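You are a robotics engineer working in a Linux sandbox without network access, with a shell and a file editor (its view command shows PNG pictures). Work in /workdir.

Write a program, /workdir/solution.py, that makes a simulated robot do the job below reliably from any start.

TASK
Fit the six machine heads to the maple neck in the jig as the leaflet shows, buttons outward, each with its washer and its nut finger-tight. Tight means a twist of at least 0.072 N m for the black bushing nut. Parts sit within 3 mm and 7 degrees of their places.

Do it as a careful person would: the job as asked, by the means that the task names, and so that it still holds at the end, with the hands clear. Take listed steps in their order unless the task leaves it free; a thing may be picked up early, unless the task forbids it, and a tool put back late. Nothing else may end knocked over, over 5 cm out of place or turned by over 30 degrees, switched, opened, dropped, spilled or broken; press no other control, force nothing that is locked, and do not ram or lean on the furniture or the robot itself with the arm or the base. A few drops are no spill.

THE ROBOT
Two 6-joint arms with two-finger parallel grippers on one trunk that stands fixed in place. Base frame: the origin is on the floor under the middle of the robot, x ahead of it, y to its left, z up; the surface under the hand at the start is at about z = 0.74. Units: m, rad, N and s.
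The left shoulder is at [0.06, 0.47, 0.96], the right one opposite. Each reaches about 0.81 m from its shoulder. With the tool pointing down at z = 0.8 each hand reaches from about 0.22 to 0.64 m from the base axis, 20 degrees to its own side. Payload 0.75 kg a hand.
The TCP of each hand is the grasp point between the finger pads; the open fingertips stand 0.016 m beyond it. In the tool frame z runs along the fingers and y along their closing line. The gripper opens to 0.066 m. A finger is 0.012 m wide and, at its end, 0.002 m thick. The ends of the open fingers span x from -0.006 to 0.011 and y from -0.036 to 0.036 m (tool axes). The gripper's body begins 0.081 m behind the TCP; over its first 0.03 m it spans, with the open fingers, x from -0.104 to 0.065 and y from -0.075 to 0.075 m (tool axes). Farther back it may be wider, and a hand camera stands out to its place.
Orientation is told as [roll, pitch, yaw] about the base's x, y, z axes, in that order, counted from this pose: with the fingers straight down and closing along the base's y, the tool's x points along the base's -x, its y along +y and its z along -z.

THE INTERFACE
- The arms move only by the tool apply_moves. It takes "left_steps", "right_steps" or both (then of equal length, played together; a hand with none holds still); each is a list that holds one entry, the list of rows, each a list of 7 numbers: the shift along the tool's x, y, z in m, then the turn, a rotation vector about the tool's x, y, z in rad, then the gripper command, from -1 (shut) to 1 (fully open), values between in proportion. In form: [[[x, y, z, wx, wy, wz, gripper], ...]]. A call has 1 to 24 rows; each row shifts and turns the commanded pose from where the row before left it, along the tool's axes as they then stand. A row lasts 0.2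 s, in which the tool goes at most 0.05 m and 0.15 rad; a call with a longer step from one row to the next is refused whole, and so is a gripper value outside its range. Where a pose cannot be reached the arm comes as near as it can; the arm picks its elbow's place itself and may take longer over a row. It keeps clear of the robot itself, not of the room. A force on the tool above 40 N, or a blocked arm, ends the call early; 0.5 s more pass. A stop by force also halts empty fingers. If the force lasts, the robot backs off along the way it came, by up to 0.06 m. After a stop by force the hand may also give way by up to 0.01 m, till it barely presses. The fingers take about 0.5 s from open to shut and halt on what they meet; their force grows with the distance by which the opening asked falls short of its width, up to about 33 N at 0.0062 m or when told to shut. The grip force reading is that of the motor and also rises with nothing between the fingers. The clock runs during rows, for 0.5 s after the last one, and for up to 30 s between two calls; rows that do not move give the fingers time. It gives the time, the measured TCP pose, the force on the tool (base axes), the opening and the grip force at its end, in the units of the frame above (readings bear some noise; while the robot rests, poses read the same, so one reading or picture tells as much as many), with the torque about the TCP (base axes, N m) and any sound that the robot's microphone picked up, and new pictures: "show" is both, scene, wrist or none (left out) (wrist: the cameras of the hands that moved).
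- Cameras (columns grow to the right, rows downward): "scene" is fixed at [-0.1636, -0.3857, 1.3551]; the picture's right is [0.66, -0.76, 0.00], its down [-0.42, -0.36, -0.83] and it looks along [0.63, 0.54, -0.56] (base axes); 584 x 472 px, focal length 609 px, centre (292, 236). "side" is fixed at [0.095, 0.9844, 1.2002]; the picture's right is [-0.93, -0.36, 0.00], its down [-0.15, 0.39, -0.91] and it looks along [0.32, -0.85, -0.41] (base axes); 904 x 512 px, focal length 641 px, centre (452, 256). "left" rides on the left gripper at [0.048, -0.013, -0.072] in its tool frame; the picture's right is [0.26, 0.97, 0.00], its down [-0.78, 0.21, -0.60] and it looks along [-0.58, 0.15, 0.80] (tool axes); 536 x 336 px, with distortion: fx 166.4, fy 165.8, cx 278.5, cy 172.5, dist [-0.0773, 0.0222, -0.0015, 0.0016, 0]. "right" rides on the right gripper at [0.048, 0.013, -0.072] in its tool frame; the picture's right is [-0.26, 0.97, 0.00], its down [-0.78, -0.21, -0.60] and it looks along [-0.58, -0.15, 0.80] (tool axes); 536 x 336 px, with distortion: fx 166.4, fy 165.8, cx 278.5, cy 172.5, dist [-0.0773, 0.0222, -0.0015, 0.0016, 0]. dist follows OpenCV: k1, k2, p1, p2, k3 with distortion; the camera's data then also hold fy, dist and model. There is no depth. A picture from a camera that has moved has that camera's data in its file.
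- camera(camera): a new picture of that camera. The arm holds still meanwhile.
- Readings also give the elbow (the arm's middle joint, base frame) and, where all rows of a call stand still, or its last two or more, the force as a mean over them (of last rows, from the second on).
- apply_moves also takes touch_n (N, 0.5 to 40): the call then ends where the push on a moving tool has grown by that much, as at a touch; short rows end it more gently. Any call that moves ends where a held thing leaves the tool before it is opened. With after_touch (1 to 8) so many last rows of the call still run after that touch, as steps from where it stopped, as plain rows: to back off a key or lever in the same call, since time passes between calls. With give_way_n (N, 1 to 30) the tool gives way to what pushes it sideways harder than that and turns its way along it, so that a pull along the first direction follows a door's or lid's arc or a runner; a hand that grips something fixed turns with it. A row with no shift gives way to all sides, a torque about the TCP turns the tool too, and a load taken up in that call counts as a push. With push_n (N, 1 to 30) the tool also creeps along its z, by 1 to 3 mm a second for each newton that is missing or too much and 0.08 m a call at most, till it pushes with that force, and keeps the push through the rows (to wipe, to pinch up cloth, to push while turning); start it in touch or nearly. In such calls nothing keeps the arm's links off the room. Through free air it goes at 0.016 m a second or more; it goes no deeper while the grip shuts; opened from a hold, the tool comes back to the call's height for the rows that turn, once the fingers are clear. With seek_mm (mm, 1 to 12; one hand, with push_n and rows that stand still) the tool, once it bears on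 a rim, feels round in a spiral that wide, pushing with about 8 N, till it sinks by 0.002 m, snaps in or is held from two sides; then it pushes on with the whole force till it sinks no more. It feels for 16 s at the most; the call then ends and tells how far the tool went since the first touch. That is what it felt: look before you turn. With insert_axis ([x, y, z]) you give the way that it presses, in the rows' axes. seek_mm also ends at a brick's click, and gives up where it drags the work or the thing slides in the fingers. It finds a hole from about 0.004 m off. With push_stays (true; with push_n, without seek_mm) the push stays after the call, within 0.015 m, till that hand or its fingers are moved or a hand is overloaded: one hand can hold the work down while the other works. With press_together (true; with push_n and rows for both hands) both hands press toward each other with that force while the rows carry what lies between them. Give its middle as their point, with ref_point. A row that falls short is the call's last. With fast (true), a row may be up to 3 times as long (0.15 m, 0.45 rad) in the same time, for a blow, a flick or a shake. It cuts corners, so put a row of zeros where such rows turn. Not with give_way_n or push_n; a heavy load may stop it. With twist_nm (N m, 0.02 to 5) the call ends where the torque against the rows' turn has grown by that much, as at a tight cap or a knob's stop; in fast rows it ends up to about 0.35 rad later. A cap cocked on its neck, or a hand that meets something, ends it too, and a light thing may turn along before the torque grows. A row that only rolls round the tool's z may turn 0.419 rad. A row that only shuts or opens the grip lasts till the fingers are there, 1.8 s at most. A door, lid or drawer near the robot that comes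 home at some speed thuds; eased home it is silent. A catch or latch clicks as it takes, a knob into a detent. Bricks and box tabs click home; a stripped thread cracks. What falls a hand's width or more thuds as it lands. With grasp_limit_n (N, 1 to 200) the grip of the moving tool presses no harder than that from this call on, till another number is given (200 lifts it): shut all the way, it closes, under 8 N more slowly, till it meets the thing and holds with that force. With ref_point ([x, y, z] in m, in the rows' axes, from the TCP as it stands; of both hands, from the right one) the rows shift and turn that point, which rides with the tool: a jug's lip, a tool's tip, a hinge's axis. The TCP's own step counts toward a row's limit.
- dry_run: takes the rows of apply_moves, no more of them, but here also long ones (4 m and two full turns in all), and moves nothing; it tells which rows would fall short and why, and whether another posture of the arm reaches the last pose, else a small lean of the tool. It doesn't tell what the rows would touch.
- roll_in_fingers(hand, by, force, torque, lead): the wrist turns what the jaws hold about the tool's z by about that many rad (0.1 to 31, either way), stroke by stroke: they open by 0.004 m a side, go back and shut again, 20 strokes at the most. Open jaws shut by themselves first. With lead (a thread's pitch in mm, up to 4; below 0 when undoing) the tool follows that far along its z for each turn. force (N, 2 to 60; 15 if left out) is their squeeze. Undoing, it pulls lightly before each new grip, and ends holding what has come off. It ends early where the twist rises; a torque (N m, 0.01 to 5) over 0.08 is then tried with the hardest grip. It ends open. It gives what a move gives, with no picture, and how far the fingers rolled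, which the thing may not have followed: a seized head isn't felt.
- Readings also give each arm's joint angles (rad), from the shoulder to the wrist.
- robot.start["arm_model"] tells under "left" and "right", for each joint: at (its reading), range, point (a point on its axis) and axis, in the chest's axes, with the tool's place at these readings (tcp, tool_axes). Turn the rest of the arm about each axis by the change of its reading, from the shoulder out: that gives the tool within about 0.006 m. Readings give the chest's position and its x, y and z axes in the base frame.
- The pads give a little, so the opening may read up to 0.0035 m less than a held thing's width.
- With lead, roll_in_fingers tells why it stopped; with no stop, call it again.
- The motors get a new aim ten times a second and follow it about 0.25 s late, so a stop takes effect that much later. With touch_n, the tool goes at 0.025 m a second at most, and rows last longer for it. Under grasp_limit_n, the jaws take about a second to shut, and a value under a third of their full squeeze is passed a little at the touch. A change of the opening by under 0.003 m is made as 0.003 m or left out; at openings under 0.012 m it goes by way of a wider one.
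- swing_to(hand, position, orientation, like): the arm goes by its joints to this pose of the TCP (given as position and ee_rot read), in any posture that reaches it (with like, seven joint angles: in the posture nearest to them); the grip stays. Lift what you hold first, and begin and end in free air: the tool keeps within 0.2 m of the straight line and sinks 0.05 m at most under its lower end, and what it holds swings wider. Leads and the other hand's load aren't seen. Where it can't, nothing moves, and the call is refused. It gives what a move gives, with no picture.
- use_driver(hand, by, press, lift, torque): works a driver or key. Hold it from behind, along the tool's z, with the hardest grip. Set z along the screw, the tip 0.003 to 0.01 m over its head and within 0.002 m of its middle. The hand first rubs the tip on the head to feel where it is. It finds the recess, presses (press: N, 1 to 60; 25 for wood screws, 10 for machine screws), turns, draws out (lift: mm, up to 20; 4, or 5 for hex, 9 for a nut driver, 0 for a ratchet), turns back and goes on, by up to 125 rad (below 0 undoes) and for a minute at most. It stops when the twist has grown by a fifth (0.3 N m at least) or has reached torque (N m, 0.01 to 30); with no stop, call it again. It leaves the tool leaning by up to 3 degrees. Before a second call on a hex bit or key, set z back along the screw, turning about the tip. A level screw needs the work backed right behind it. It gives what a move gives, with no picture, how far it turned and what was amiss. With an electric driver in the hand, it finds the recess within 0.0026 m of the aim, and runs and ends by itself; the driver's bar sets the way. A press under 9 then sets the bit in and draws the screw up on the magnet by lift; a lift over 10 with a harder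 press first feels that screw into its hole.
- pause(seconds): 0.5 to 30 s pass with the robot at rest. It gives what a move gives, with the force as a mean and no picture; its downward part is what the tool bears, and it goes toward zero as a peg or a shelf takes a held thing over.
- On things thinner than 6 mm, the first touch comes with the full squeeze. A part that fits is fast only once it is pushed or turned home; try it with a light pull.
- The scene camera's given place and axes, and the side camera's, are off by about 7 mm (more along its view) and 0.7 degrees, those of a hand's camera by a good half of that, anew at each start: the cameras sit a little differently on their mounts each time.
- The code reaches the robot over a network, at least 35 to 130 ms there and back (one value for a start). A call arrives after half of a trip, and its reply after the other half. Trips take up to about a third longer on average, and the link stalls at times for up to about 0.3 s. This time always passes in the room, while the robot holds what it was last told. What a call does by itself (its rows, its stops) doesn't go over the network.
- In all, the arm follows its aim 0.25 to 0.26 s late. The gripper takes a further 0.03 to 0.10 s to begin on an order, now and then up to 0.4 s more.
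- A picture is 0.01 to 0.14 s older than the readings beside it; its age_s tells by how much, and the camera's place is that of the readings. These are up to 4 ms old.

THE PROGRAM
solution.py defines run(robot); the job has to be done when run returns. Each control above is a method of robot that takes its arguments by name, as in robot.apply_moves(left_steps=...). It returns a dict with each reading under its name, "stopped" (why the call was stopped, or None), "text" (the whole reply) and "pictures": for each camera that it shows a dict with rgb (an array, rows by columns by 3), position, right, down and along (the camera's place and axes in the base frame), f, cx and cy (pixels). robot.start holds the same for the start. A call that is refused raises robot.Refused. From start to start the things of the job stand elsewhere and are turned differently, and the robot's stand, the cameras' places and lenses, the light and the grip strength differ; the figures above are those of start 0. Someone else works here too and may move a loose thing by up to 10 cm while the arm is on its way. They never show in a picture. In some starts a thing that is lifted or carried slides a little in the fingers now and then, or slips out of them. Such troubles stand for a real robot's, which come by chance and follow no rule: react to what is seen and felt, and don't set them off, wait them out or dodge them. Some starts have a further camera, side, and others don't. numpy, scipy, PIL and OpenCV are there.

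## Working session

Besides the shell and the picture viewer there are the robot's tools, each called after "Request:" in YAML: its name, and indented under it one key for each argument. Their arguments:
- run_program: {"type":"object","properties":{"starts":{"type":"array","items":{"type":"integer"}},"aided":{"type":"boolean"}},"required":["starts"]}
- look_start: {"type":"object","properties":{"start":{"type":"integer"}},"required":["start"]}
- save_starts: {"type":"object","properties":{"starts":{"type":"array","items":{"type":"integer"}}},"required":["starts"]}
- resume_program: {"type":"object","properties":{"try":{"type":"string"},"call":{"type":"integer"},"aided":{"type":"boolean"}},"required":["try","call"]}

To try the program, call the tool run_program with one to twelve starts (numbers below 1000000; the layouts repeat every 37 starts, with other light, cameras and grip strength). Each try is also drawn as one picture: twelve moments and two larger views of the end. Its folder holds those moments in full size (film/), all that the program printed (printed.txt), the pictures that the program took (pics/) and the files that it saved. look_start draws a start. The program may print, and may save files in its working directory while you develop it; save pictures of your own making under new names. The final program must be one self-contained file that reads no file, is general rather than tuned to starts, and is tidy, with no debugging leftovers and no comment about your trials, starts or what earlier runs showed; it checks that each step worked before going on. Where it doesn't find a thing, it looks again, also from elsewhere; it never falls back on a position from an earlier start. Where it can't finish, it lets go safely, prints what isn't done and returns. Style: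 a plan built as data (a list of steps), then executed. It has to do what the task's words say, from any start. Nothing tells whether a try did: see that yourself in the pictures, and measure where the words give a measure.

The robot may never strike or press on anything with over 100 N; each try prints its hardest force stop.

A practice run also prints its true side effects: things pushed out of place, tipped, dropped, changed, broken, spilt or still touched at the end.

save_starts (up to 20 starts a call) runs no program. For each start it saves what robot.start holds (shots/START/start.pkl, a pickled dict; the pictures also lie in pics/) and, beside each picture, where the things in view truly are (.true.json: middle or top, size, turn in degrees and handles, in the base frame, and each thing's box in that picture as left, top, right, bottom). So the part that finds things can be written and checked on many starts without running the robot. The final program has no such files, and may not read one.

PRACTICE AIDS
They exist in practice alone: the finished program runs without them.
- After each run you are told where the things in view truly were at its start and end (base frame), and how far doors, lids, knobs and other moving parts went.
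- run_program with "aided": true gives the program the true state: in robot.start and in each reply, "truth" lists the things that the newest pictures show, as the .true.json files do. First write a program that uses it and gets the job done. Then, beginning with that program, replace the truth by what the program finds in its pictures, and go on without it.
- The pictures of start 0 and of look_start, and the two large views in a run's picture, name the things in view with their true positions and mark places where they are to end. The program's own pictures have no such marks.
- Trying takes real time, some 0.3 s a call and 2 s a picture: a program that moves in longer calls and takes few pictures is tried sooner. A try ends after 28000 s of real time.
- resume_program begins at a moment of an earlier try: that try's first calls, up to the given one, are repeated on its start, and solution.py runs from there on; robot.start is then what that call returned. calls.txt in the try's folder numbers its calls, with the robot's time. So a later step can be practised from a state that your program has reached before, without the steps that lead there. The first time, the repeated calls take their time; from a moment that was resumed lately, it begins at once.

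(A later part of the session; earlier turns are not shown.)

```bash
cd /workdir && cat src/g_job.py
```

```text
# ------------------------------------------------------------------------------------ finding and carrying

SEATS = [frame(pocket - np.sign(pocket[0]) * np.array([2 * MM, 0, 0]) + POCKET_FLOOR * UP, rot_z(0.0 if pocket[0] > 0 else np.pi))
         for pocket in POCKETS]
POSTS = [seat[:3, 3] * [1, 1, 0] for seat in SEATS]
NECK_HOME = frame(REST_TOP * UP)
MISSEATED = [frame(4 * MM * UP, rot_z(yaw)) for yaw in np.arange(-20, 21, 5) * DEG] + [
    frame(2 * MM * UP + 1.5 * MM * along(way), rot(-lean * along(way + np.pi / 2))) for way in np.arange(8) * np.pi / 4 for lean in (0.15, 0.25)]
SURVEY = [(-0.13, 0.6), (-0.13, 0.44), (0.05, 0.4), (-0.13, 0.28), (0.05, 0.18), (-0.13, 0.12), (-0.13, -0.02), (-0.13, -0.14), (0.06, -0.12)]
BENCH_X, BENCH_Y = np.arange(-0.25, 0.17, 1.25 * MM), np.arange(-0.23, 0.69, 1.25 * MM)
SPOTS = [np.array([x, y, 0.0]) for x in (-0.13, -0.115, -0.1) for y in np.arange(-0.15, 0.4, 0.015)]
RELAY_PRICE, KERB_X = 3.0, -0.1
TOUCH, PUSH = 3.0, 4.5      # N
TURNING_HEIGHT, NUT_OPENING, TIGHTENING_GRIP, LEAD = 43 * MM, 23 * MM, 27, MM / (2 * np.pi)
START_STEPS, STROKE_STEPS = (2, 4, 8, 12), (2, 4, 6, 8, 16, 24)


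def blocks_of(part):
    return [apply(part.pose, piece.corners) for piece in part.kind.pieces if not piece.hole]


def footprint(kind, pose):
    return np.vstack(blocks_of(Part(kind, pose))) * [1, 1, 0]


def apart(a, b):
    return np.hypot(*(a - b)[:2])


def tilt_index(pose):
    return np.abs(TILTS - np.arccos(min(1.0, -pose[2, 2]))).argmin()


class Job(Cell):
    """What is known of the parts, and the steps that fit them."""

    def __init__(self, robot):
        super().__init__(robot)
        self.loose, self.fitted, self.neck = [], {}, None
        self.hand = None            # the arm that holds a small part, the part and its pose in the fingers
        self.trail = []             # the way that the hand has come with the neck
        self.misses = []            # the places and headings of grips that failed
        self.taken_spots = []       # spots that looked free and were not
        self.doubts = 0             # above zero while the heads in the plate need another look
        self.counts = Counter()

    def count(self, *what):
        """How often `what` has come up, this time included."""
        self.counts[what] += 1
        return self.counts[what]

    def ground(self, *without, more=()):
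        trunk = apply(self.arms[0].base, slab(-0.1, 0.175, -0.7, 0.7, 0.84))
        parts = [part for part in [*self.loose, *self.fitted.values(), self.neck, *more] if part and part not in without]
        return Ground(FIXTURES + [trunk] + [block for part in parts for block in blocks_of(part)])

    def lacking(self, kind):
        return len(POSTS) - sum(part.kind is kind for part in [*self.loose, *self.fitted.values()])

    def loose_in(self, views, ys, keen=True):
        def disproved(part):
            return part.quality < 0.92 and sum(apart(part.place, place) < 0.012 for place, _ in self.misses) > 1

        seen = find_parts(views, BENCH_X, ys, self.ground(*self.loose, *self.fitted.values()), keen)
        return [part for part in seen if not disproved(part) and all(apart(part.place, done.place) > 0.011 for done in self.fitted.values())]

    def note(self, parts):
        """Keep the best sightings, and no more of a kind than there can be."""
        self.loose = []
        for part in distinct(parts):
            self.loose += [part] * (self.lacking(part.kind) > 0)

    def survey(self, kinds=(HEAD, WASHER, NUT)):
        """Look over the bench, and again from elsewhere while parts of these kinds are lacking."""
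        views, self.views, self.loose = self.views, [], []
        aside = 0.3 * (self.count("survey") % 3 - 1)
        for shift, swing in ((0.0, 0.0), (0.07, 0.6), (-0.04, -0.6)):
            views += [self.look_at([x, y + shift, 0], swing=swing + aside) for x, y in SURVEY + [(0.0, 0.0)] * bool(self.fitted)]
            if self.neck is None:
                self.find_neck(views)
            self.note(self.loose_in(views, BENCH_Y, keen=swing != 0 or bool(self.fitted)) + self.loose)
            log('survey', [self.lacking(kind) for kind in (HEAD, WASHER, NUT)], [(p.kind.name[-4:], mm(p.place), round(p.quality, 2), 'leans' * int(p.leans)) for p in self.loose if p.quality < 0.9 or p.leans or p.floor])
            dump_views(views)
            if all(self.lacking(kind) <= 0 for kind in kinds):
                return

    def look_round(self, place):
        """Look again at the bench round `place`, and take what is seen there for what was known."""
        views = [self.look_at(np.clip(place * [1, 1, 0] + [0, y, 0], [-0.13, -0.14, 0], [0.06, 0.6, 0])) for y in (-0.06, 0.06)]
        seen = self.loose_in(views, BENCH_Y[np.abs(BENCH_Y - place[1]) < 0.2])
        self.note(seen + [part for part in self.loose if apart(part.place, place) > 0.05 and not any(covers(other, part.place) for other in seen)])
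        log('looked round', mm(place), [self.lacking(kind) for kind in (HEAD, WASHER, NUT)], [(p.kind.name[-4:], mm(p.place), round(p.quality, 2), 'leans' * int(p.leans)) for p in seen if apart(p.place, place) < 0.12])

    def free_spots(self, kind, ground, count=6):
        """Clear places on the bench that both hands reach well."""
        room = np.vstack([prism(ring(radius), 0) for radius in (0, 8, 15, 22 if kind is HEAD else 18)])
        spots = sorted(SPOTS, key=lambda spot: max(np.linalg.norm(spot - arm.root) for arm in self.arms) + 0.05 * min(ground.crowding(spot + room), 99))
        chosen = []
        for spot in spots:
            if all(apart(spot, other) > 0.028 for other in chosen) and all(apart(spot, other) > 0.04 for other in self.taken_spots):
                chosen.append(spot)
        return chosen[:count]

    def ways_to_take(self, parts):
        """The costs of all grips, by arm and part; those that have failed before cost more."""
        taking = {(arm, part): taking_costs(arm, part, ground) for part in parts for ground in [self.ground(part)] for arm in self.arms}
        for ((_, part), costs), (place, heading) in itertools.product(taking.items(), self.misses):
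            costs += (apart(part.place, place) < 0.012) * (1.0 + 2.0 * (np.abs(wrap(HEADINGS - heading)) < 25 * DEG))
        return taking

    def relays(self, kind, taking, target=None, leaving=None):
        """Carries to free spots, with the cost of getting the part from there to `target` counted in."""
        ground = self.ground()
        for spot in self.free_spots(kind, ground):
            there = {arm: grip_costs(arm, kind, spot, ground) for arm in self.arms}
            for yaw in HEADINGS[::2] if kind is HEAD else [0.0]:
                laid = Part(kind, frame(spot, rot_z(yaw)))
                onward = cheapest([best_carry(arm, laid, there[arm], target, leaving[arm]) for arm in self.arms]).cost if leaving else 0.0
                first = cheapest([best_carry(arm, part, costs, laid.pose, there[arm]) for (arm, part), costs in taking.items()])
                yield first._replace(cost=first.cost + onward + RELAY_PRICE + ground.crowding(footprint(kind, laid.pose)))

    def plan_carry(self, kind, target, leaving):
        """The best way to get a loose part to `target`; it may first lead to a spot where the part is handed over or turned."""
        if not any(part.kind is kind for part in self.loose) and self.count("search", len(self.fitted)) <= 3:
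            self.survey([kind])
        parts = [part for part in self.loose if part.kind is kind]
        taking = self.ways_to_take([part for part in parts if part.floor > RAIL_TOP + 2 * MM] or parts)
        options = [Carry(np.inf, *[None] * 6)]
        options += [best_carry(arm, part, costs, target, leaving[arm]) for (arm, part), costs in taking.items()
                    if not part.leans and not (kind is HEAD and part.floor > 0)]
        if taking and cheapest(options).cost > RELAY_PRICE + min(costs.min() for costs in leaving.values()) + 1.0:
            options += self.relays(kind, taking, target, leaving)
        carry = cheapest(options)
        if carry.cost == np.inf:
            self.loose = [part for part in self.loose if part.kind is not kind]
            raise Setback(f"no {kind.name} is found within reach")
        return carry

    def fetch(self, kind, target, leaving):
        """Pick up a part that is to go to the pose `target`; gives the axes that the part is to have there."""
        for _ in range(4):
            carry = self.plan_carry(kind, target, leaving)
            goal = self.pick_up(carry)
            if np.array_equal(carry.target, target[:3, 3]):
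                return goal[:3, :3]
            self.lay_down(goal)
        raise Setback(f"the {kind.name} does not come within reach")

    def make_room(self):
        """Move parts that the filled jig would shut in to free spots."""
        heads, neck = [Part(HEAD, seat) for seat in SEATS], Part(NECK, NECK_HOME)
        for part in [part for part in self.loose if part.place[0] > KERB_X]:
            later = self.ground(part, more=heads) if part.kind is HEAD else self.ground(part, self.neck, more=heads + [neck])
            if min(taking_costs(arm, part, later).min() for arm in self.arms) > 2.0:
                carry = cheapest(self.relays(part.kind, self.ways_to_take([part])))
                if carry.cost < np.inf:
                    self.lay_down(self.pick_up(carry))

    def relocate(self, part, view, radius=7 * MM):
        model = HEAD_ON_PLATE if part.kind is HEAD and part.floor > 0 else part.kind
        score, pose = seek(view, Part(model, part.pose), radius, (-0.1, 0.0, 0.1) if model.period else (0.0,))
        found = fit_part([view], Part(model, pose), ON_BENCH * [1, 1, 0.2, 1, 1, 1])
        log('  hover', mm(found.place - part.place), round(score, 2), round(found.quality, 2), tru(view.arm, part.kind.name, part.place))
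        if found.quality < 0.5:
            self.misses.append((part.place.copy(), hand_heading(view.tips)))
            self.look_round(part.place)
            raise Setback(f"the {part.kind.name} is not where it was")
        part.pose, part.quality = found.pose, found.quality

    def touch_down(self, arm, goal, start=0.0, look=False):
        """Lower the fingertips toward `goal`, from `start` above it, until they come no lower; they keep bearing down."""
        arm.move(shifted(goal, start * UP), stride=0.002, free=False)
        for _ in range(20):
            before = arm.pose[2, 3] - goal[2, 3]
            arm.press(TOUCH, shifted(goal, before * UP) if before > 3 * MM else None, look=look)
            log('  touch', mm(arm.pose[:3, 3] - goal[:3, 3]), np.round(arm.efforts(), 1))
            if arm.pose[2, 3] - goal[2, 3] > before - 0.6 * MM or before < -5 * MM:
                return

    def pick_up(self, carry):
        """Grip and lift the part; gives the pose that it is to have at the carry's target."""
        arm, part, yaw = carry.arm, carry.part, carry.part.yaw
        kind, grip = part.kind, GRIPS[part.kind.name]
        log('carry', kind.name, round(carry.cost, 1), arm.side, round(carry.tilt / DEG), round(carry.heading / DEG), round(wrap(carry.turn) / DEG), mm(part.place), mm(carry.target))
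        if not part.leans and kind is not HEAD:
            part.pose = frame(foothold(part), rot_z(yaw))

        def goal():
            heading = carry.heading + (wrap(part.yaw - yaw) if kind is HEAD else wrap(part.yaw - carry.heading, kind.period) if kind is NUT else 0)
            return grip_pose(kind, apply(part.pose, grip.lowest * UP) - grip.lowest * UP if kind is HEAD else foothold(part), heading, carry.tilt)

        arm.opening = grip.opening
        above = self.snap(arm, shifted(goal(), (HOVER + 8 * MM * (kind is HEAD)) * UP))
        self.relocate(part, above)
        for height in (HOVER - 8 * MM, 10 * MM, 4 * MM):
            arm.move(shifted(goal(), height * UP), stride=0.005)
        if kind is HEAD:
            arm.move(goal(), stride=0.002, free=False)
        else:
            self.stand_astride(arm, part, goal, above)
        held = inverse(arm.pose) @ (frame(part.place * [1, 1, 0] + part.floor * UP, rot_z(part.yaw)) if kind is not HEAD else part.pose)
        width = arm.grip(0.0, force=grip.force)
        log('  gripped', mm(width), mm(held[:3, 3]), mm((inverse(arm.pose) @ part.pose)[:3, 3]))
        if abs(width - grip.width) > 2 * MM:
            arm.grip(grip.opening)
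            self.misses.append((part.place.copy(), carry.heading))
            self.look_round(part.place)
            raise Setback(f"the fingers missed the {kind.name}")
        self.loose.remove(part)
        self.hand = (arm, part, frame(held[:3, 3] * [1, 0, 1], held[:3, :3]))
        if kind is HEAD and part.floor == 0:
            arm.move(shifted(arm.pose, 15 * MM * UP), stride=0.005, rest=3, look=True)
            self.insist(arm.seen())
        return frame(carry.target, rot_z(carry.turn + (yaw if kind is HEAD else part.yaw + wrap(carry.heading - hand_heading(arm.pose)))))

    def stand_astride(self, arm, part, goal, above):
        """Set the fingertips down on both sides of a flat part; `goal` gives their pose for the part as it is last seen."""
        for attempt in range(3):
            if attempt:
                arm.move(shifted(goal(), 5 * MM * UP), stride=0.003)
            arm.settle(shifted(goal(), 4 * MM * UP), across=1.0 * MM, height=2.5 * MM, turn=2 * DEG, tries=3)
            self.touch_down(arm, goal(), look=True)
            view = arm.seen()
            found = fit_part([view], part, ON_BENCH * [0.25, 0.25, 0.2, 1, 1, 0.2], (2, 1.5, 1), finger_blocks(view))
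            log('  near', mm(found.place - part.place), round(found.quality, 2))
            if found.quality > 0.6:
                part.pose = found.pose
            miss = (inverse(goal()) @ arm.pose)[:3, 3]
            if abs(miss[0]) < 1.6 * MM * -goal()[2, 2] and abs(miss[1]) < 2.5 * MM and arm.pose[2, 3] < goal()[2, 3] + 1.5 * MM:
                return

    def check_grip(self):
        arm, part, _ = self.hand
        if arm.width < GRIPS[part.kind.name].width - 3.6 * MM:
            raise Setback(f"the {part.kind.name} slipped out of the fingers")

    def inspect(self, view):
        """Tells whether the view shows the held part well; if so, takes its pose in the fingers from there."""
        self.check_grip()
        arm, part, held = self.hand
        best = in_fingers(view, part.kind, held)
        log('  in hand', mm(rot_z(-hand_heading(view.tips)) @ (best.pose - view.tips @ held)[:3, 3]), np.round(rotvec(view.tips[:3, :3].T @ best.pose[:3, :3] @ held[:3, :3].T) / DEG), round(best.quality, 2), mm(arm.width), mm(best.place), tru(arm, part.kind.name, best.place))
        if best.quality > 0.52:
            seen = inverse(view.tips) @ best.pose
            self.hand = (arm, part, frame(seen[:3, 3], held[:3, :3]) if part.kind is WASHER else seen)
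        return best.quality > 0.52

    def insist(self, view):
        """Have the held part taken afresh if it does not show well; where that does not help, the light is at fault."""
        if not self.inspect(view) and self.count("slid", len(self.fitted)) % 3:
            raise Setback(f"the {self.hand[1].kind.name} does not sit well in the fingers")

    def holding_at(self, pose, rise=0.0):
        """The fingertips' pose that has the held part `rise` above `pose`."""
        return shifted(pose @ inverse(self.hand[2]), rise * UP)

    def carried(self):
        return self.hand[0].pose @ self.hand[2]

    def headroom(self, goal):
        """The least height at which the held part goes to the fingertip pose `goal`. Flat parts go low, as they roll if they fall far."""
        (arm, part, _), ground = self.hand, self.ground()
        for height in (0.032, 0.05, 0.078) if part.kind is not HEAD else ():
            way = arm.arc(arm.joints_for(self.within_reach(arm, shifted(goal, (height - goal[2, 3]) * UP))), height)
            way = np.linspace([arm.q, *way[:-1]], way, 4).reshape(-1, 6)
            poses = [shifted(pose, (max(height, pose[2, 3]) - 0.014 - pose[2, 3]) * UP) for pose in map(arm.pose_at, way)]
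            if not any(ground.crowding(apply(pose, hand_points(0.02))) for pose in poses):
                return height
        return TRAVEL_HEIGHT

    def bring(self, pose):
        """Carry the held part to `pose`; gives a view of it there."""
        goal = self.holding_at(pose)
        view = self.snap(self.hand[0], goal, height=self.headroom(goal))
        self.check_grip()
        return view

    def let_go(self, pose):
        self.check_grip()
        (arm, part, _), self.hand = self.hand, None
        arm.grip(GRIPS[part.kind.name].opening)
        return Part(part.kind, pose, 1.0)

    def lay_down(self, pose, wary=True):
        """Set the held part on the bench; where it may hang lower than known, the hand feels its way down."""
        arm, part, _ = self.hand
        sure = self.inspect(self.bring(shifted(pose, (0.04 if part.kind is HEAD else 0.02) * UP)))
        clear = 0.03 if part.kind is HEAD and not sure else 6 * MM
        arm.move(self.holding_at(pose, clear + 2 * MM), stride=0.005)
        self.touch_down(arm, self.holding_at(pose), clear - 4 * MM)
        arm.follow([arm.q], free=False)
        if wary and self.carried()[2, 3] > 4 * MM:
            self.taken_spots.append(pose[:3, 3])
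            raise Setback(f"the {part.kind.name} does not come down on the bench")
        sure &= self.carried()[2, 3] < 2.5 * MM
        self.loose.append(self.let_go(frame(self.carried()[:3, 3] * [1, 1, 0], rot_z(heading_of(self.carried()[:, 0])))))
        self.rise(arm, 0.075)
        if not sure:
            self.look_round(pose[:3, 3])

    def put_aside(self):
        """Lay the held part on a free spot."""
        def cost(pose):
            hand = self.holding_at(pose)
            crowding = ground.crowding(footprint(part.kind, pose)) + ground.crowding(apply(hand, hand_points(grip.opening, grip.width)))
            return strain(arm, hand) + min(crowding, 20)

        (arm, part, _), ground = self.hand, self.ground()
        grip = GRIPS[part.kind.name]
        self.lay_down(min((frame(spot, rot_z(yaw)) for spot in self.free_spots(part.kind, ground) for yaw in HEADINGS), key=cost), wary=False)

    def recover(self):
        """After a setback: put down what is held, and look for what has fallen."""
        if self.trail:
            self.take_neck_back()
        if self.hand and self.hand[0].width > 3 * MM:
            self.put_aside()
        if self.hand:
            (arm, part, _), self.hand = self.hand, None
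            place = arm.pose[:3, 3]
            log('LOST', part.kind.name, mm(place), tru(arm, part.kind.name, place))
            self.doubts += part.kind is HEAD
            arm.grip(GRIPS[part.kind.name].opening)
            self.look_round(place)

    def stand_clear(self):
        for arm in sorted(self.arms, key=lambda arm: -arm.pose[2, 3]):
            arm.grip(max(arm.opening, NUT_OPENING))
            self.park(arm)

    # Machine heads.

    def sight_seat(self, seat, view):
        """See that the held head has not slid; gives the seat where the arm's readings have it."""
        arm, _, held = self.hand
        seat = shifted(seat, apply(inverse(self.register(view)), seat[:3, 3]) - seat[:3, 3])
        seen = fit_part([view], Part(HEAD_ON_PLATE, view.tips @ held), np.r_[[0.4 * MM] * 3, [0.01] * 3], (2, 1.5, 1), hidden_by=finger_blocks(view))
        log('  at seat', mm(seat[:3, 3]), round(seen.quality, 2), mm((inverse(view.tips) @ seen.pose - held)[:3, 3]), mm(arm.width), tru(arm, 'head', seen.place))
        if seen.quality < 0.25:
            raise Setback("the machine head has slid in the fingers")
        return seat

    def lower_head(self, seat):
        """Work the held head into its pocket, down to the floor."""
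        def sunk():
            log('   ', mm(untwist(inverse(seat) @ self.carried()) * [1, 1, 1, .0573, .0573, .0573]), np.round(arm.efforts(), 1), tru(arm, 'head', seat[:3, 3]))
            return self.carried()[2, 3] < seat[2, 3] + 1.3 * MM

        arm = self.hand[0]
        for radius, turn in ((2.0 * MM, 0.0), (2.0 * MM, 1.5 * DEG), (3.0 * MM, -1.5 * DEG)):
            aim = seat @ frame(axes=rot_z(turn))
            arm.move(self.holding_at(aim, 7.5 * MM), stride=0.004)
            arm.settle(self.holding_at(aim, 6.5 * MM), across=0.4 * MM, height=1.5 * MM, turn=0.7 * DEG)
            sunk()
            arm.move(self.holding_at(aim, -0.5 * MM), stride=0.0015, free=False)
            if sunk():
                return
            drift = np.clip((self.carried() - aim)[:3, 3] * [1, 1, 0], -2.5 * MM, 2.5 * MM)
            arm.stir(self.holding_at(aim, -0.5 * MM), aim[:3, 3], spiral(radius) - drift)
            sunk()
            arm.move(self.holding_at(aim, -1.5 * MM), stride=0.002, free=False)
            if sunk():
                return
        raise Setback("the machine head does not go into its pocket")

    def check_heads(self):
        """Look at the plate with both hands; a head that is not down in its pocket counts as loose again."""
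        swing = 0.5 * ((self.doubts % 3) - 1)
        views = [self.look_at(PLATE_TOP * UP, 0.17, swing, arm) for arm in sorted(self.arms, key=lambda arm: arm in self.parked)]
        for view in views:
            self.register(view)

        def shows(model, seat):
            others = [block for head in self.fitted.values() if head.pose is not seat for block in blocks_of(head)]
            quality = fit_part(views, Part(model, seat), np.r_[0.4 * MM, 0.4 * MM, 0.1 * MM, 0.003, 0.003, 0.02], (2, 1.5, 1), hidden_by=others).quality
            log('  shows', model.name, mm(seat[:2, 3]), round(quality, 2), tru(views[-1].arm, 'head', seat[:3, 3] * [1.7, 1, 3])) if quality < 0.85 else 0
            return quality > 0.63

        amiss = [key for key, head in self.fitted.items() if not shows(HEAD_IN_POCKET, head.pose)]
        for key in amiss:
            seat = self.fitted[key].pose
            head = best_of([(views, Part(HEAD_ON_PLATE, seat @ way)) for way in MISSEATED], np.r_[2 * MM, 2 * MM, MM, 0.04, 0.04, 0.1], 6 * MM)
            log('  amiss', key, mm(untwist(inverse(seat) @ head.pose)), round(head.quality, 2))
            if head.quality > SURE and (head.place[2] > POCKET_FLOOR + MM or head.pose[2, 2] < np.cos(4 * DEG)):
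                del self.fitted[key]
                self.loose.append(Part(HEAD, head.pose, head.quality, head.place[2]))
            elif shows(EMPTY_POCKET, seat):
                del self.fitted[key]
                self.look_round(seat[:3, 3])
        self.doubts = (self.doubts + 1) * bool(amiss)
        if amiss:
            raise Setback("a machine head does not sit in its pocket")

    def seat_head(self, rank):
        """The pockets are filled from the farthest to the nearest, so that no hand has to reach over a post."""
        index = sorted(range(len(SEATS)), key=lambda k: -np.linalg.norm(POSTS[k] - self.nearer(POSTS[k]).root))[rank]
        if (HEAD.name, index) not in self.fitted:
            seat, ground = SEATS[index], self.ground(*[part for part in self.loose if part.floor > RAIL_TOP + 2 * MM])
            self.fetch(HEAD, seat, {arm: grip_costs(arm, HEAD, seat[:3, 3], ground) for arm in self.arms})
            self.lower_head(self.sight_seat(seat, self.bring(shifted(seat, 0.032 * UP))))
            self.fitted[HEAD.name, index], self.doubts = self.let_go(seat), 1
        if self.doubts:
            self.check_heads()
```

```bash
cd /workdir && cat src/h_neck.py src/i_posts.py src/j_run.py
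```

```text
    # The neck is too heavy for an outstretched arm, so one end of it always stays propped.

    def find_neck(self, views):
        """Tells whether the views show the neck: on the bench, with its heel on the rest, or on the machine heads."""
        def guesses():
            for height in (0.0, POST_TOP, 0.02, 0.04) if self.neck else (0.0,):
                score, pose = spot_neck(views, np.arange(-0.12, 0.33, 2 * MM), np.arange(-0.4, 0.4, 2 * MM), height)
                tip, prop = apply(pose, [[0, NECK_TIP, 0], [0, (REST_FRONT - pose[1, 3]) / pose[1, 1], 0]])
                if score > 0.5:
                    yield lying(tip, prop * [1, 1, 0] + REST_TOP * (abs(prop[0]) < 0.045) * UP, NECK_TIP)
                if not height and len(self.fitted) >= len(POSTS):
                    yield NECK_HOME

        for guess in guesses():
            neck = fit_neck(views, guess, np.r_[5 * MM, 5 * MM, (2 if guess[2, 3] < 0.01 else 6) * MM, 0.005, 0.02, 0.05])
            log('neck', mm(guess[:3, 3]), mm(untwist(neck.pose)), round(neck.quality, 2))
            if neck.quality > 0.65:
                self.neck = neck
                return True
        return False

    def neck_is_down(self):
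        return self.neck is not None and np.linalg.norm(self.neck.place - NECK_HOME[:3, 3]) < 4 * MM

    def look_for_neck(self):
        places = [apply(self.neck.pose, [-0.02, 0.03, 0])] * bool(self.neck) + [np.array([0.1, y, 0]) for y in (0.05, -0.08, 0.18)]
        if not any(self.find_neck([self.look_at(place, 0.22, arm=self.arms[0] if place[1] > 0 else None)]) for place in places):
            raise Setback("the neck is not in sight")

    def grasp_neck(self, arm, hold):
        arm.opening = FULL_OPENING
        view = self.snap(arm, shifted(self.neck.pose @ hold, 0.045 * UP))
        seen = fit_part([view], self.neck, np.r_[5 * MM, 5 * MM, 2 * MM, 0.002, 0.002, 0.01], (8, 6, 4, 3, 2), axes=self.neck.pose[:3, :3], trace=neck_outlines)
        log('hover', mm(untwist(inverse(self.neck.pose @ frame(hold[:3, 3])) @ seen.pose @ frame(hold[:3, 3]))), round(seen.quality, 2))
        if seen.quality < 0.5:
            raise Setback("the neck is not where it was")
        self.neck.pose = shifted(self.neck.pose, (seen.pose @ hold - self.neck.pose @ hold)[:3, 3] * [1, 1, 0.5])
        goal = self.neck.pose @ hold
        for height in (25 * MM, 8 * MM):
            arm.move(shifted(goal, height * UP), stride=0.005)
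        arm.move(goal, stride=0.002, free=False)
        width = arm.grip(0.0, force=200)
        log('gripped', mm(width), mm(arm.pose[:3, 3] - goal[:3, 3]))
        if not 0.036 < width < 0.06:
            self.release_neck(arm)
            raise Setback("the fingers missed the neck")

    def carry_neck(self, arm, hold, pose, prop, stride=0.008, free=True):
        self.trail.append((arm.pose, arm.load))
        arm.load = borne(hold[1, 3], prop)
        stopped = arm.move(pose @ hold, stride=stride, free=free)
        log('  carried', mm(arm.pose[:3, 3] - (pose @ hold)[:3, 3]), mm(rotvec(arm.pose[:3, :3] @ (pose @ hold)[:3, :3].T)), np.round(arm.efforts(), 1), round(np.linalg.norm(arm.reply['left_ft_force'])), mm(arm.width), stopped)
        if stopped or np.linalg.norm((arm.pose - pose @ hold)[:3, 3]) > 0.014 or arm.width < 0.036:
            raise Setback("the neck did not follow")

    def take_neck_back(self):
        """Go back the way that the neck has come, unless the posts are in its holes, and let it go."""
        arm, self.doubts, self.neck.quality = self.arms[0], 1, 0.0
        threaded = apart(self.neck.place, NECK_HOME[:3, 3]) < 6 * MM and self.neck.place[2] < POST_TOP - 6 * MM
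        for pose, load in self.trail[::-1]:
            if arm.width > 0.036 and not threaded:
                arm.move(pose, stride=0.008)
                arm.load = load
        self.release_neck(arm)

    def release_neck(self, arm):
        arm.load, self.trail = 0.0, []
        arm.move(arm.pose)
        arm.grip(FULL_OPENING)
        self.rise(arm, 0.1)

    def move_neck(self, course_of, spots, pitches):
        arm = self.arms[0]
        hold = best_hold(arm, self.ground(self.neck), spots, pitches, course_of(self.neck.pose))
        self.grasp_neck(arm, hold)
        for pose, prop, _ in course_of(self.neck.pose)[1:]:
            self.carry_neck(arm, hold, pose, prop)
        self.neck.pose = pose
        self.release_neck(arm)

    def uncover_heads(self):
        """Where the neck has come to lie on the machine heads without going down over them, lay it beside the plate."""
        if self.neck and not self.neck.quality:
            self.look_for_neck()
        if self.neck_is_down():
            self.doubts = 0
        elif self.neck and self.neck.place[0] < 0.08 and self.neck.place[2] > 0.012:
            self.move_neck(aside_course, *HEADSTOCK_HOLDS)
            self.doubts = 1

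    def heel_rests(self):
        self.look_for_neck()
        return abs(apply(self.neck.pose, [0, REST_BACK - self.neck.place[1], 0])[0]) < 0.025

    def rest_heel(self):
        if not self.neck_is_down() and not self.heel_rests():
            self.move_neck(heel_course, (0.44, 0.48, 0.52), np.arange(0, 41, 8))
            if not self.heel_rests():
                raise Setback("the heel is not on the rest")

    def watch_headstock(self, hold, first):
        """Find the carried neck with the other hand's camera; gives the `hold` on it, rolled but little from the `first`."""
        arm, eye = self.arms
        view, guess = eye.look(), arm.pose @ inverse(hold)
        spread = np.r_[8 * MM, 8 * MM, 8 * MM, 0.01, 0.03, 0.03]
        best = Part(NECK, guess)
        for x, y in itertools.product((0, -4 * MM, 4 * MM, -9 * MM, 9 * MM), repeat=2):
            seen = fit_part([view], Part(NECK, shifted(guess, [x, y, 0])), spread, (5, 4, 3, 2, 1.5), trace=functools.partial(neck_outlines, reach=0.15))
            best = max(best, seen, key=lambda part: part.quality)
            if best.quality > 0.75:
                break
        log('  seen', mm(untwist(best.pose)), 'expected', mm(best.place - guess[:3, 3]), round(best.quality, 2), tru(eye, 'neck', best.place))
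        if best.quality < 0.45:
            raise Setback("the headstock is not in sight")
        self.neck, hold = best, inverse(best.pose) @ arm.pose
        roll = rotvec(hold[:3, :3] @ first[:3, :3].T)[1]
        return frame(axes=rot_y(np.clip(roll, -2 * DEG, 2 * DEG) - roll)) @ hold

    def lower_neck(self):
        """Lift the headstock over the posts and thread it down, while the other hand's camera watches."""
        arm, eye = self.arms
        if self.neck_is_down():
            return
        self.grasp_neck(arm, best_hold(arm, self.ground(self.neck), *HEADSTOCK_HOLDS, headstock_course(self.neck.pose)))
        self.trail.append((arm.pose, 0.0))
        hold = first = inverse(self.neck.pose) @ arm.pose
        eye.opening = 4 * MM
        self.travel(eye, self.vantage(eye, np.array([0.01, 0.0, 0.075]), 0.18, -0.5, aside=0.15), height=0.15, yields=False)
        for pose, prop, _ in headstock_course(self.neck.pose)[1:]:
            self.carry_neck(arm, hold, pose, prop)
            if abs(pose[0, 3]) < 0.01:
                hold = self.watch_headstock(hold, first)
        for height in (0.07, 0.066, 0.066, 0.056, 0.05, 0.04, 0.03, 0.021):
            pose = lying([0, 0, height], [apply(self.neck.pose, [0, REST_BACK, 0])[0], REST_BACK, REST_TOP])
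            self.carry_neck(arm, hold, pose, REST_BACK, stride=0.003, free=height > POST_TOP)
            if height > POST_TOP:
                arm.settle(pose @ hold, across=0.6 * MM, turn=0.5 * DEG, tries=4)
            for radius in (1.5 * MM, 2.5 * MM, None):
                hold = self.watch_headstock(hold, first)
                if height > POST_TOP or self.neck.place[2] < max(height, REST_TOP) + 4.5 * MM:
                    break
                if radius is None:
                    raise Setback("the posts do not enter the holes")
                log('  shake', height)
                arm.move(*[shifted(pose @ hold, radius * along(t) - 2 * MM * UP) for t in np.linspace(0, 4 * np.pi, 20)], pose @ hold, free=False)
        self.neck = Part(NECK, NECK_HOME, 1.0)
        self.release_neck(arm)

    def align_neck(self):
        """See that the neck lies down on the heads, and nudge its heel to the middle of the rest."""
        arm = self.arms[0]
        for _ in range(4):
            views = [self.look_at([0, y, WASHER_SEAT], 0.19) for y in (0.0, 0.22, 0.45)]
            neck = fit_neck(views, NECK_HOME, np.r_[4 * MM, 4 * MM, 3 * MM, 0.005, 0.01, 0.03])
            middle = apply(neck.pose, [0, 0.24, 0])
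            log('aligned?', mm(untwist(neck.pose)), mm(middle), round(neck.quality, 2), tru(views[-1].arm, 'neck', middle))
            self.neck, straight = neck, lying(neck.place, [0, REST_BACK, REST_TOP])
            if neck.quality < 0.6 or not self.neck_is_down():
                neck.quality = 0.0
                raise Setback("the neck does not lie on the machine heads")
            if abs(middle[0]) < 1.5 * MM:
                self.neck = Part(NECK, NECK_HOME, 1.0)
                return
            hold = best_hold(arm, self.ground(neck), (0.4, 0.44, 0.48), np.arange(0, 41, 8), [(neck.pose, 0.0, False), (straight, 0.0, False)])
            self.grasp_neck(arm, hold)
            goal = shifted(arm.pose, ((straight - neck.pose) @ hold)[:3, 3] * [1, 0, 0])
            arm.move(goal, stride=0.002)
            arm.settle(goal, across=1.0 * MM, height=3 * MM, turn=2 * DEG, tries=5)
            self.release_neck(arm)
        raise Setback("the heel does not stay in the middle of the rest")

    # Washers and nuts.

    def post_costs(self, kind, index, height):
        """For each arm, the cost of each tilt and heading of the hand with a part `height` up the post."""
        ground = self.ground(*[self.fitted.get((each.name, index)) for each in (HEAD, WASHER, NUT)])
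        return {arm: grip_costs(arm, kind, POSTS[index] + height * UP, ground) for arm in self.arms}

    def slip_over(self, pose):
        """Pass the held ring over the post at `pose` and centre it there, clear above the threaded sleeve."""
        arm = self.hand[0]
        if self.carried()[0, 3] < -0.06:
            kerb = self.holding_at(shifted(pose, [KERB_X - pose[0, 3], 0, 0.03]))
            self.travel(arm, kerb, height=self.headroom(kerb))
        self.insist(self.bring(shifted(pose, (POST_TOP + 17 * MM) * UP)))
        for _ in range(3):
            arm.swoop(self.holding_at(pose, POST_TOP - MM), 8 * MM, 3.5 * MM)
            log('  over', mm((self.carried() - pose)[:3, 3]), np.round(arm.efforts(), 1), tru(arm, self.hand[1].kind.name, self.carried()[:3, 3]))
            arm.settle(self.holding_at(pose, ROUND_POST), across=0.45 * MM, turn=1.0 * DEG, tries=6)
            log('  centred', mm((self.carried() - pose)[:3, 3]), np.round(arm.efforts(), 1), mm(arm.width), tru(arm, self.hand[1].kind.name, self.carried()[:3, 3]))
            self.check_grip()
            if self.carried()[2, 3] < POST_TOP - 2 * MM:
                return
            arm.move(self.holding_at(pose, POST_TOP + 16 * MM), stride=0.004)
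            self.insist(arm.look())
        raise Setback("the post does not go through the hole")

    def seen_on_post(self, view, kind, index, height, doubt=0.3 * MM):
        """The part as the view shows it about `height` up the post."""
        shaft = [prism(ring(4.5), height / MM + kind.height / MM, 47.5) + POSTS[index], prism(ring(3.0), 47.5, 59) + POSTS[index]]
        spread = np.r_[0.7 * MM, 0.7 * MM, doubt, 0.02, 0.02, 0.3]
        tries = [fit_part([view], Part(kind, frame(POSTS[index] + height * UP, rot_z(yaw))), spread, (2, 1.5, 1), hidden_by=shaft * (kind is WASHER))
                 for yaw in ((0.0, 0.35, 0.7) if kind is NUT else (0.0,))]
        part = max(tries, key=lambda part: part.quality)
        log('  on post', kind.name, mm(part.place - POSTS[index]), round(part.yaw / DEG), round(part.quality, 2), tru(view.arm, kind.name, part.place))
        return part

    def press_washer(self, index):
        """Work a washer that hangs on the sleeve's shoulder down with the half-shut fingers; gives the arm and how low they came."""
        turn = self.count("press", index)
        costs = {arm: costs + (turn > 1) * 0.8 * np.abs(wrap(HEADINGS - 2.0 * turn)) for arm, costs in self.post_costs(NUT, index, TURNING_HEIGHT).items()}
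        arm = min(self.arms, key=lambda arm: costs[arm].min())
        i, j = np.unravel_index(costs[arm].argmin(), costs[arm].shape)
        pose = grip_pose(WASHER, POSTS[index] + NUT_SEAT * UP, HEADINGS[j], TILTS[i])
        arm.opening = 12.5 * MM
        self.travel(arm, shifted(pose, 0.026 * UP), height=0.07)
        arm.swoop(shifted(pose, 7 * MM * UP), 9 * MM, 2 * MM)
        self.touch_down(arm, pose, arm.pose[2, 3] - pose[2, 3])
        for radius in (1.5 * MM, 2.5 * MM):
            if arm.pose[2, 3] > pose[2, 3] + 1.8 * MM:
                arm.stir(shifted(pose, (arm.pose - pose)[2, 3] * UP), POSTS[index] + THREAD_START * UP, spiral(radius, 2), PUSH)
                self.touch_down(arm, pose, arm.pose[2, 3] - pose[2, 3])
        rise = (arm.pose - pose)[2, 3]
        log('  pressed', round(TILTS[i] / DEG), round(HEADINGS[j] / DEG), mm((arm.pose - pose)[:3, 3]), np.round(arm.efforts(), 1), tru(arm, 'washer', pose[:3, 3]))
        arm.move(shifted(pose, 0.012 * UP), stride=0.003, free=False)
        arm.opening = GRIPS[WASHER.name].opening
        self.rise(arm, 0.075)
        return arm, rise

    def fit_washer(self, index):
        def lies_flat(view, quality):
            return self.seen_on_post(view, WASHER, index, WASHER_SEAT + 0.5 * MM).quality > quality

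        seat = frame(POSTS[index] + WASHER_SEAT * UP)
        if (WASHER.name, index) not in self.fitted:
            axes = self.fetch(WASHER, seat, self.post_costs(WASHER, index, ROUND_POST - 3 * MM))
            arm = self.hand[0]
            self.slip_over(frame(POSTS[index], axes))
            self.fitted[WASHER.name, index] = self.let_go(seat)
            self.rise(arm, 0.075)
            if lies_flat(arm.look(), 0.7):
                return
        arm, rise = self.press_washer(index)
        if lies_flat(arm.look(), 0.7 if rise > 2.2 * MM else 0.5):
            return
        if rise > 2.2 * MM:
            raise Setback("the washer hangs on the sleeve")
        if not any(lies_flat(self.look_at(seat[:3, 3], 0.13, swing), 0.5) for swing in (-0.7, 0.7)):
            del self.fitted[WASHER.name, index]
            self.look_round(seat[:3, 3])
            raise Setback("the washer is not on its post")

    def start_nut(self, index):
        """Set a nut on the sleeve and give it its first turn, bearing down."""
        if (NUT.name, index) in self.fitted:
            return
        poses = self.post_costs(NUT, index, THREAD_START - 2 * MM)
        strokes = {arm: np.array([stroke_costs(costs, steps) + 6 / steps for steps in START_STEPS]) for arm, costs in poses.items()}
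        axes = self.fetch(NUT, frame(POSTS[index] + NUT_SEAT * UP), {arm: costs.min(0) for arm, costs in strokes.items()})
        arm, first = self.hand[0], frame(POSTS[index], axes)
        hand = self.holding_at(first)
        stroke = START_STEPS[strokes[arm][:, tilt_index(hand), np.abs(wrap(HEADINGS - hand_heading(hand))).argmin()].argmin()] * HEADINGS[1]
        way = [first @ frame(axes=rot_z(-turn)) for turn in np.linspace(0, stroke, 2 + int(stroke / 0.08))]
        self.slip_over(first)
        arm.grip(0.0, force=TIGHTENING_GRIP)
        where = lambda: (mm((self.carried() - first)[:3, 3]), np.round(arm.efforts(), 1), mm(arm.width), tru(arm, 'nut', self.carried()[:3, 3]))
        arm.swoop(self.holding_at(first, THREAD_START + MM), 6 * MM, 1.5 * MM)
        log('  down', *where())
        arm.stir(self.holding_at(first, THREAD_START), POSTS[index] + THREAD_START * UP, spiral(1.3 * MM, 2)[::-1], TOUCH)
        log('  stirred', *where())
        arm.move(*[self.holding_at(pose, THREAD_START) for pose in way], free=False, force=PUSH)
        log('  turned', round(stroke / DEG), *where())
        self.fitted[NUT.name, index] = self.let_go(shifted(way[-1], (THREAD_START - stroke * LEAD) * UP))

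    def tighten_nut(self, index):
        """Turn the nut down stroke by stroke, until the fingers begin to ride over its corners."""
        post, nut, step = POSTS[index] + TURNING_HEIGHT * UP, self.fitted[NUT.name, index], HEADINGS[1]
        price, arm, steps, i, j = cheapest([(costs.min(), arm, steps, *np.unravel_index(costs.argmin(), costs.shape))
                                            for arm, poses in self.post_costs(NUT, index, TURNING_HEIGHT).items()
                                            for steps in STROKE_STEPS for costs in [stroke_costs(poses, steps) + 16 / steps]])
        log('strokes', round(price, 1), arm.side, steps * 7.5, round(TILTS[i] / DEG), round(HEADINGS[j] / DEG))
        if price == np.inf:
            raise Setback("the nut is out of reach")

        def at(turn):
            return grip_pose(NUT, post, HEADINGS[j] - turn, TILTS[i])

        def sweep(start, end):
            return [at(turn) for turn in np.linspace(start, end, 2 + int(abs(end - start) / 0.099))[1:]]

        arm.opening = NUT_OPENING
        self.travel(arm, shifted(at(0.0), 0.025 * UP), height=0.068)
        arm.move(at(0.0), stride=0.004)
        here, stops = 0.0, 0
        for _ in range(int(8 * 2 * np.pi / (steps * step))):
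            start = (HEADINGS[j] - nut.yaw + step) % NUT.period - step
            start = max(0.0, start) if start < (steps - 2) * step else 0.0
            arm.move(*sweep(here, start), free=False)
            miss = mm((arm.pose - at(start))[:3, 3])
            arm.settle(at(start), across=1.5 * MM, height=1.5 * MM, turn=2 * DEG, tries=4)
            miss2 = mm((arm.pose - at(start))[:3, 3])
            widths, here = [arm.grip(0.0, force=TIGHTENING_GRIP)], start
            free_run = start + (nut.place[2] - NUT_SEAT - 0.55 * MM) / LEAD * (not stops)
            ends = np.linspace(start, steps * step, 1 + max(1, round(steps - start / step)))[1:]
            for end in ends[(ends > free_run) | (ends == ends[-1])]:
                arm.move(*sweep(here, end), free=False, force=TOUCH * (nut.place[2] > NUT_SEAT + 2.5 * MM))
                widths, here = widths + [arm.width], end
                if widths[-1] > min(widths) + 0.55 * MM:
                    break
            log(f'  {(THREAD_START - nut.place[2]) * 1000:.2f}', round(start / DEG), round(here / DEG), miss, miss2, mm((arm.pose - at(here))[:3, 3]), mm(widths)[:1], mm(widths)[1:][-4:], arm.reply[arm.side + '_torque'][2], arm.reply['stopped'] or '', tru(arm, 'nut', post))
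            arm.grip(NUT_OPENING)
            ride = widths[-1] - min(widths)
            stops = (stops + 1) * (ride > 0.55 * MM and 12 * MM < min(widths) < 13.7 * MM)
            turned = here - start - bool(stops) * ride / NUT.radius
            nut.pose = nut.pose @ frame(-turned * LEAD * UP, rot_z(-turned))
            tight = stops > (nut.place[2] > NUT_SEAT + MM)
            if tight or max(widths) < 10 * MM:
                break
            if widths[0] > 14.9 * MM:
                post[2] = min(post[2] + 0.7 * MM, TURNING_HEIGHT + 2 * MM)
        self.rise(arm, 0.075)
        view = arm.look()
        low, high = (self.seen_on_post(view, NUT, index, height, 0.7 * MM) for height in (NUT_SEAT + 0.4 * MM, THREAD_START))
        if high.quality > max(0.6, low.quality + 0.15):
            nut.pose, tight = high.pose, False
        elif max(widths) < 10 * MM and low.quality < 0.5:
            del self.fitted[NUT.name, index]
            self.look_round(post)
        if not tight:
            raise Setback("the nut is not tight on its washer")


# ------------------------------------------------------------------------------------------------ the plan

Step = namedtuple("Step", "stage what action arguments", defaults=((),))
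PLACES = range(len(POSTS))
PLAN = [Step("jig", "find the jig", Job.find_jig),
        Step("jig", "calibrate the arms on the jig", Job.calibrate),
        Step("parts", "find the parts", Job.survey),
        Step("room", "make room round the jig", Job.make_room),
        Step("neck", "keep the neck off the plate", Job.uncover_heads),
        *[Step("neck", f"seat machine head {k + 1}", Job.seat_head, (k,)) for k in PLACES],
        Step("neck", "refine the calibration", Job.recalibrate),
        Step("neck", "lay the heel on its rest", Job.rest_heel),
        Step("neck", "lower the neck over the posts", Job.lower_neck),
        Step("neck", "align the neck", Job.align_neck),
        *[Step(f"washer {k + 1}", f"fit washer {k + 1}", Job.fit_washer, (k,)) for k in PLACES],
        *[Step(f"nut {k + 1}", f"{verb} nut {k + 1}", action, (k,))
          for k in PLACES for verb, action in (("start", Job.start_nut), ("tighten", Job.tighten_nut))]]
ATTEMPTS = 8


def attempt(job, what, action, *arguments):
    """Tells whether the action went through."""
    try:
        action(job, *arguments)
    except (Setback, job.robot.Refused) as trouble:
        print(f"{what}: {trouble}")
        return False
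    return True


def carry_out(job, plan):
    """Go through the plan; after a setback, take it up again where that step's stage begins. Gives the steps left undone."""
    at, setbacks = 0, Counter()
    while at < len(plan):
        step = plan[at]
        if attempt(job, step.what, step.action, *step.arguments):
            at += 1
            continue
        setbacks[step.what] += 1
        if not any(attempt(job, "recover", Job.recover) for _ in range(3)) or setbacks[step.what] == ATTEMPTS:
            break
        at = [each.stage for each in plan].index(step.stage)
    return plan[at:]


def run(robot):
    job = Job(robot)
    undone = carry_out(job, PLAN)
    attempt(job, "stand clear", Job.stand_clear)
    print("Not done: " + ", ".join(step.what for step in undone) if undone else "All six machine heads are fitted.")
```

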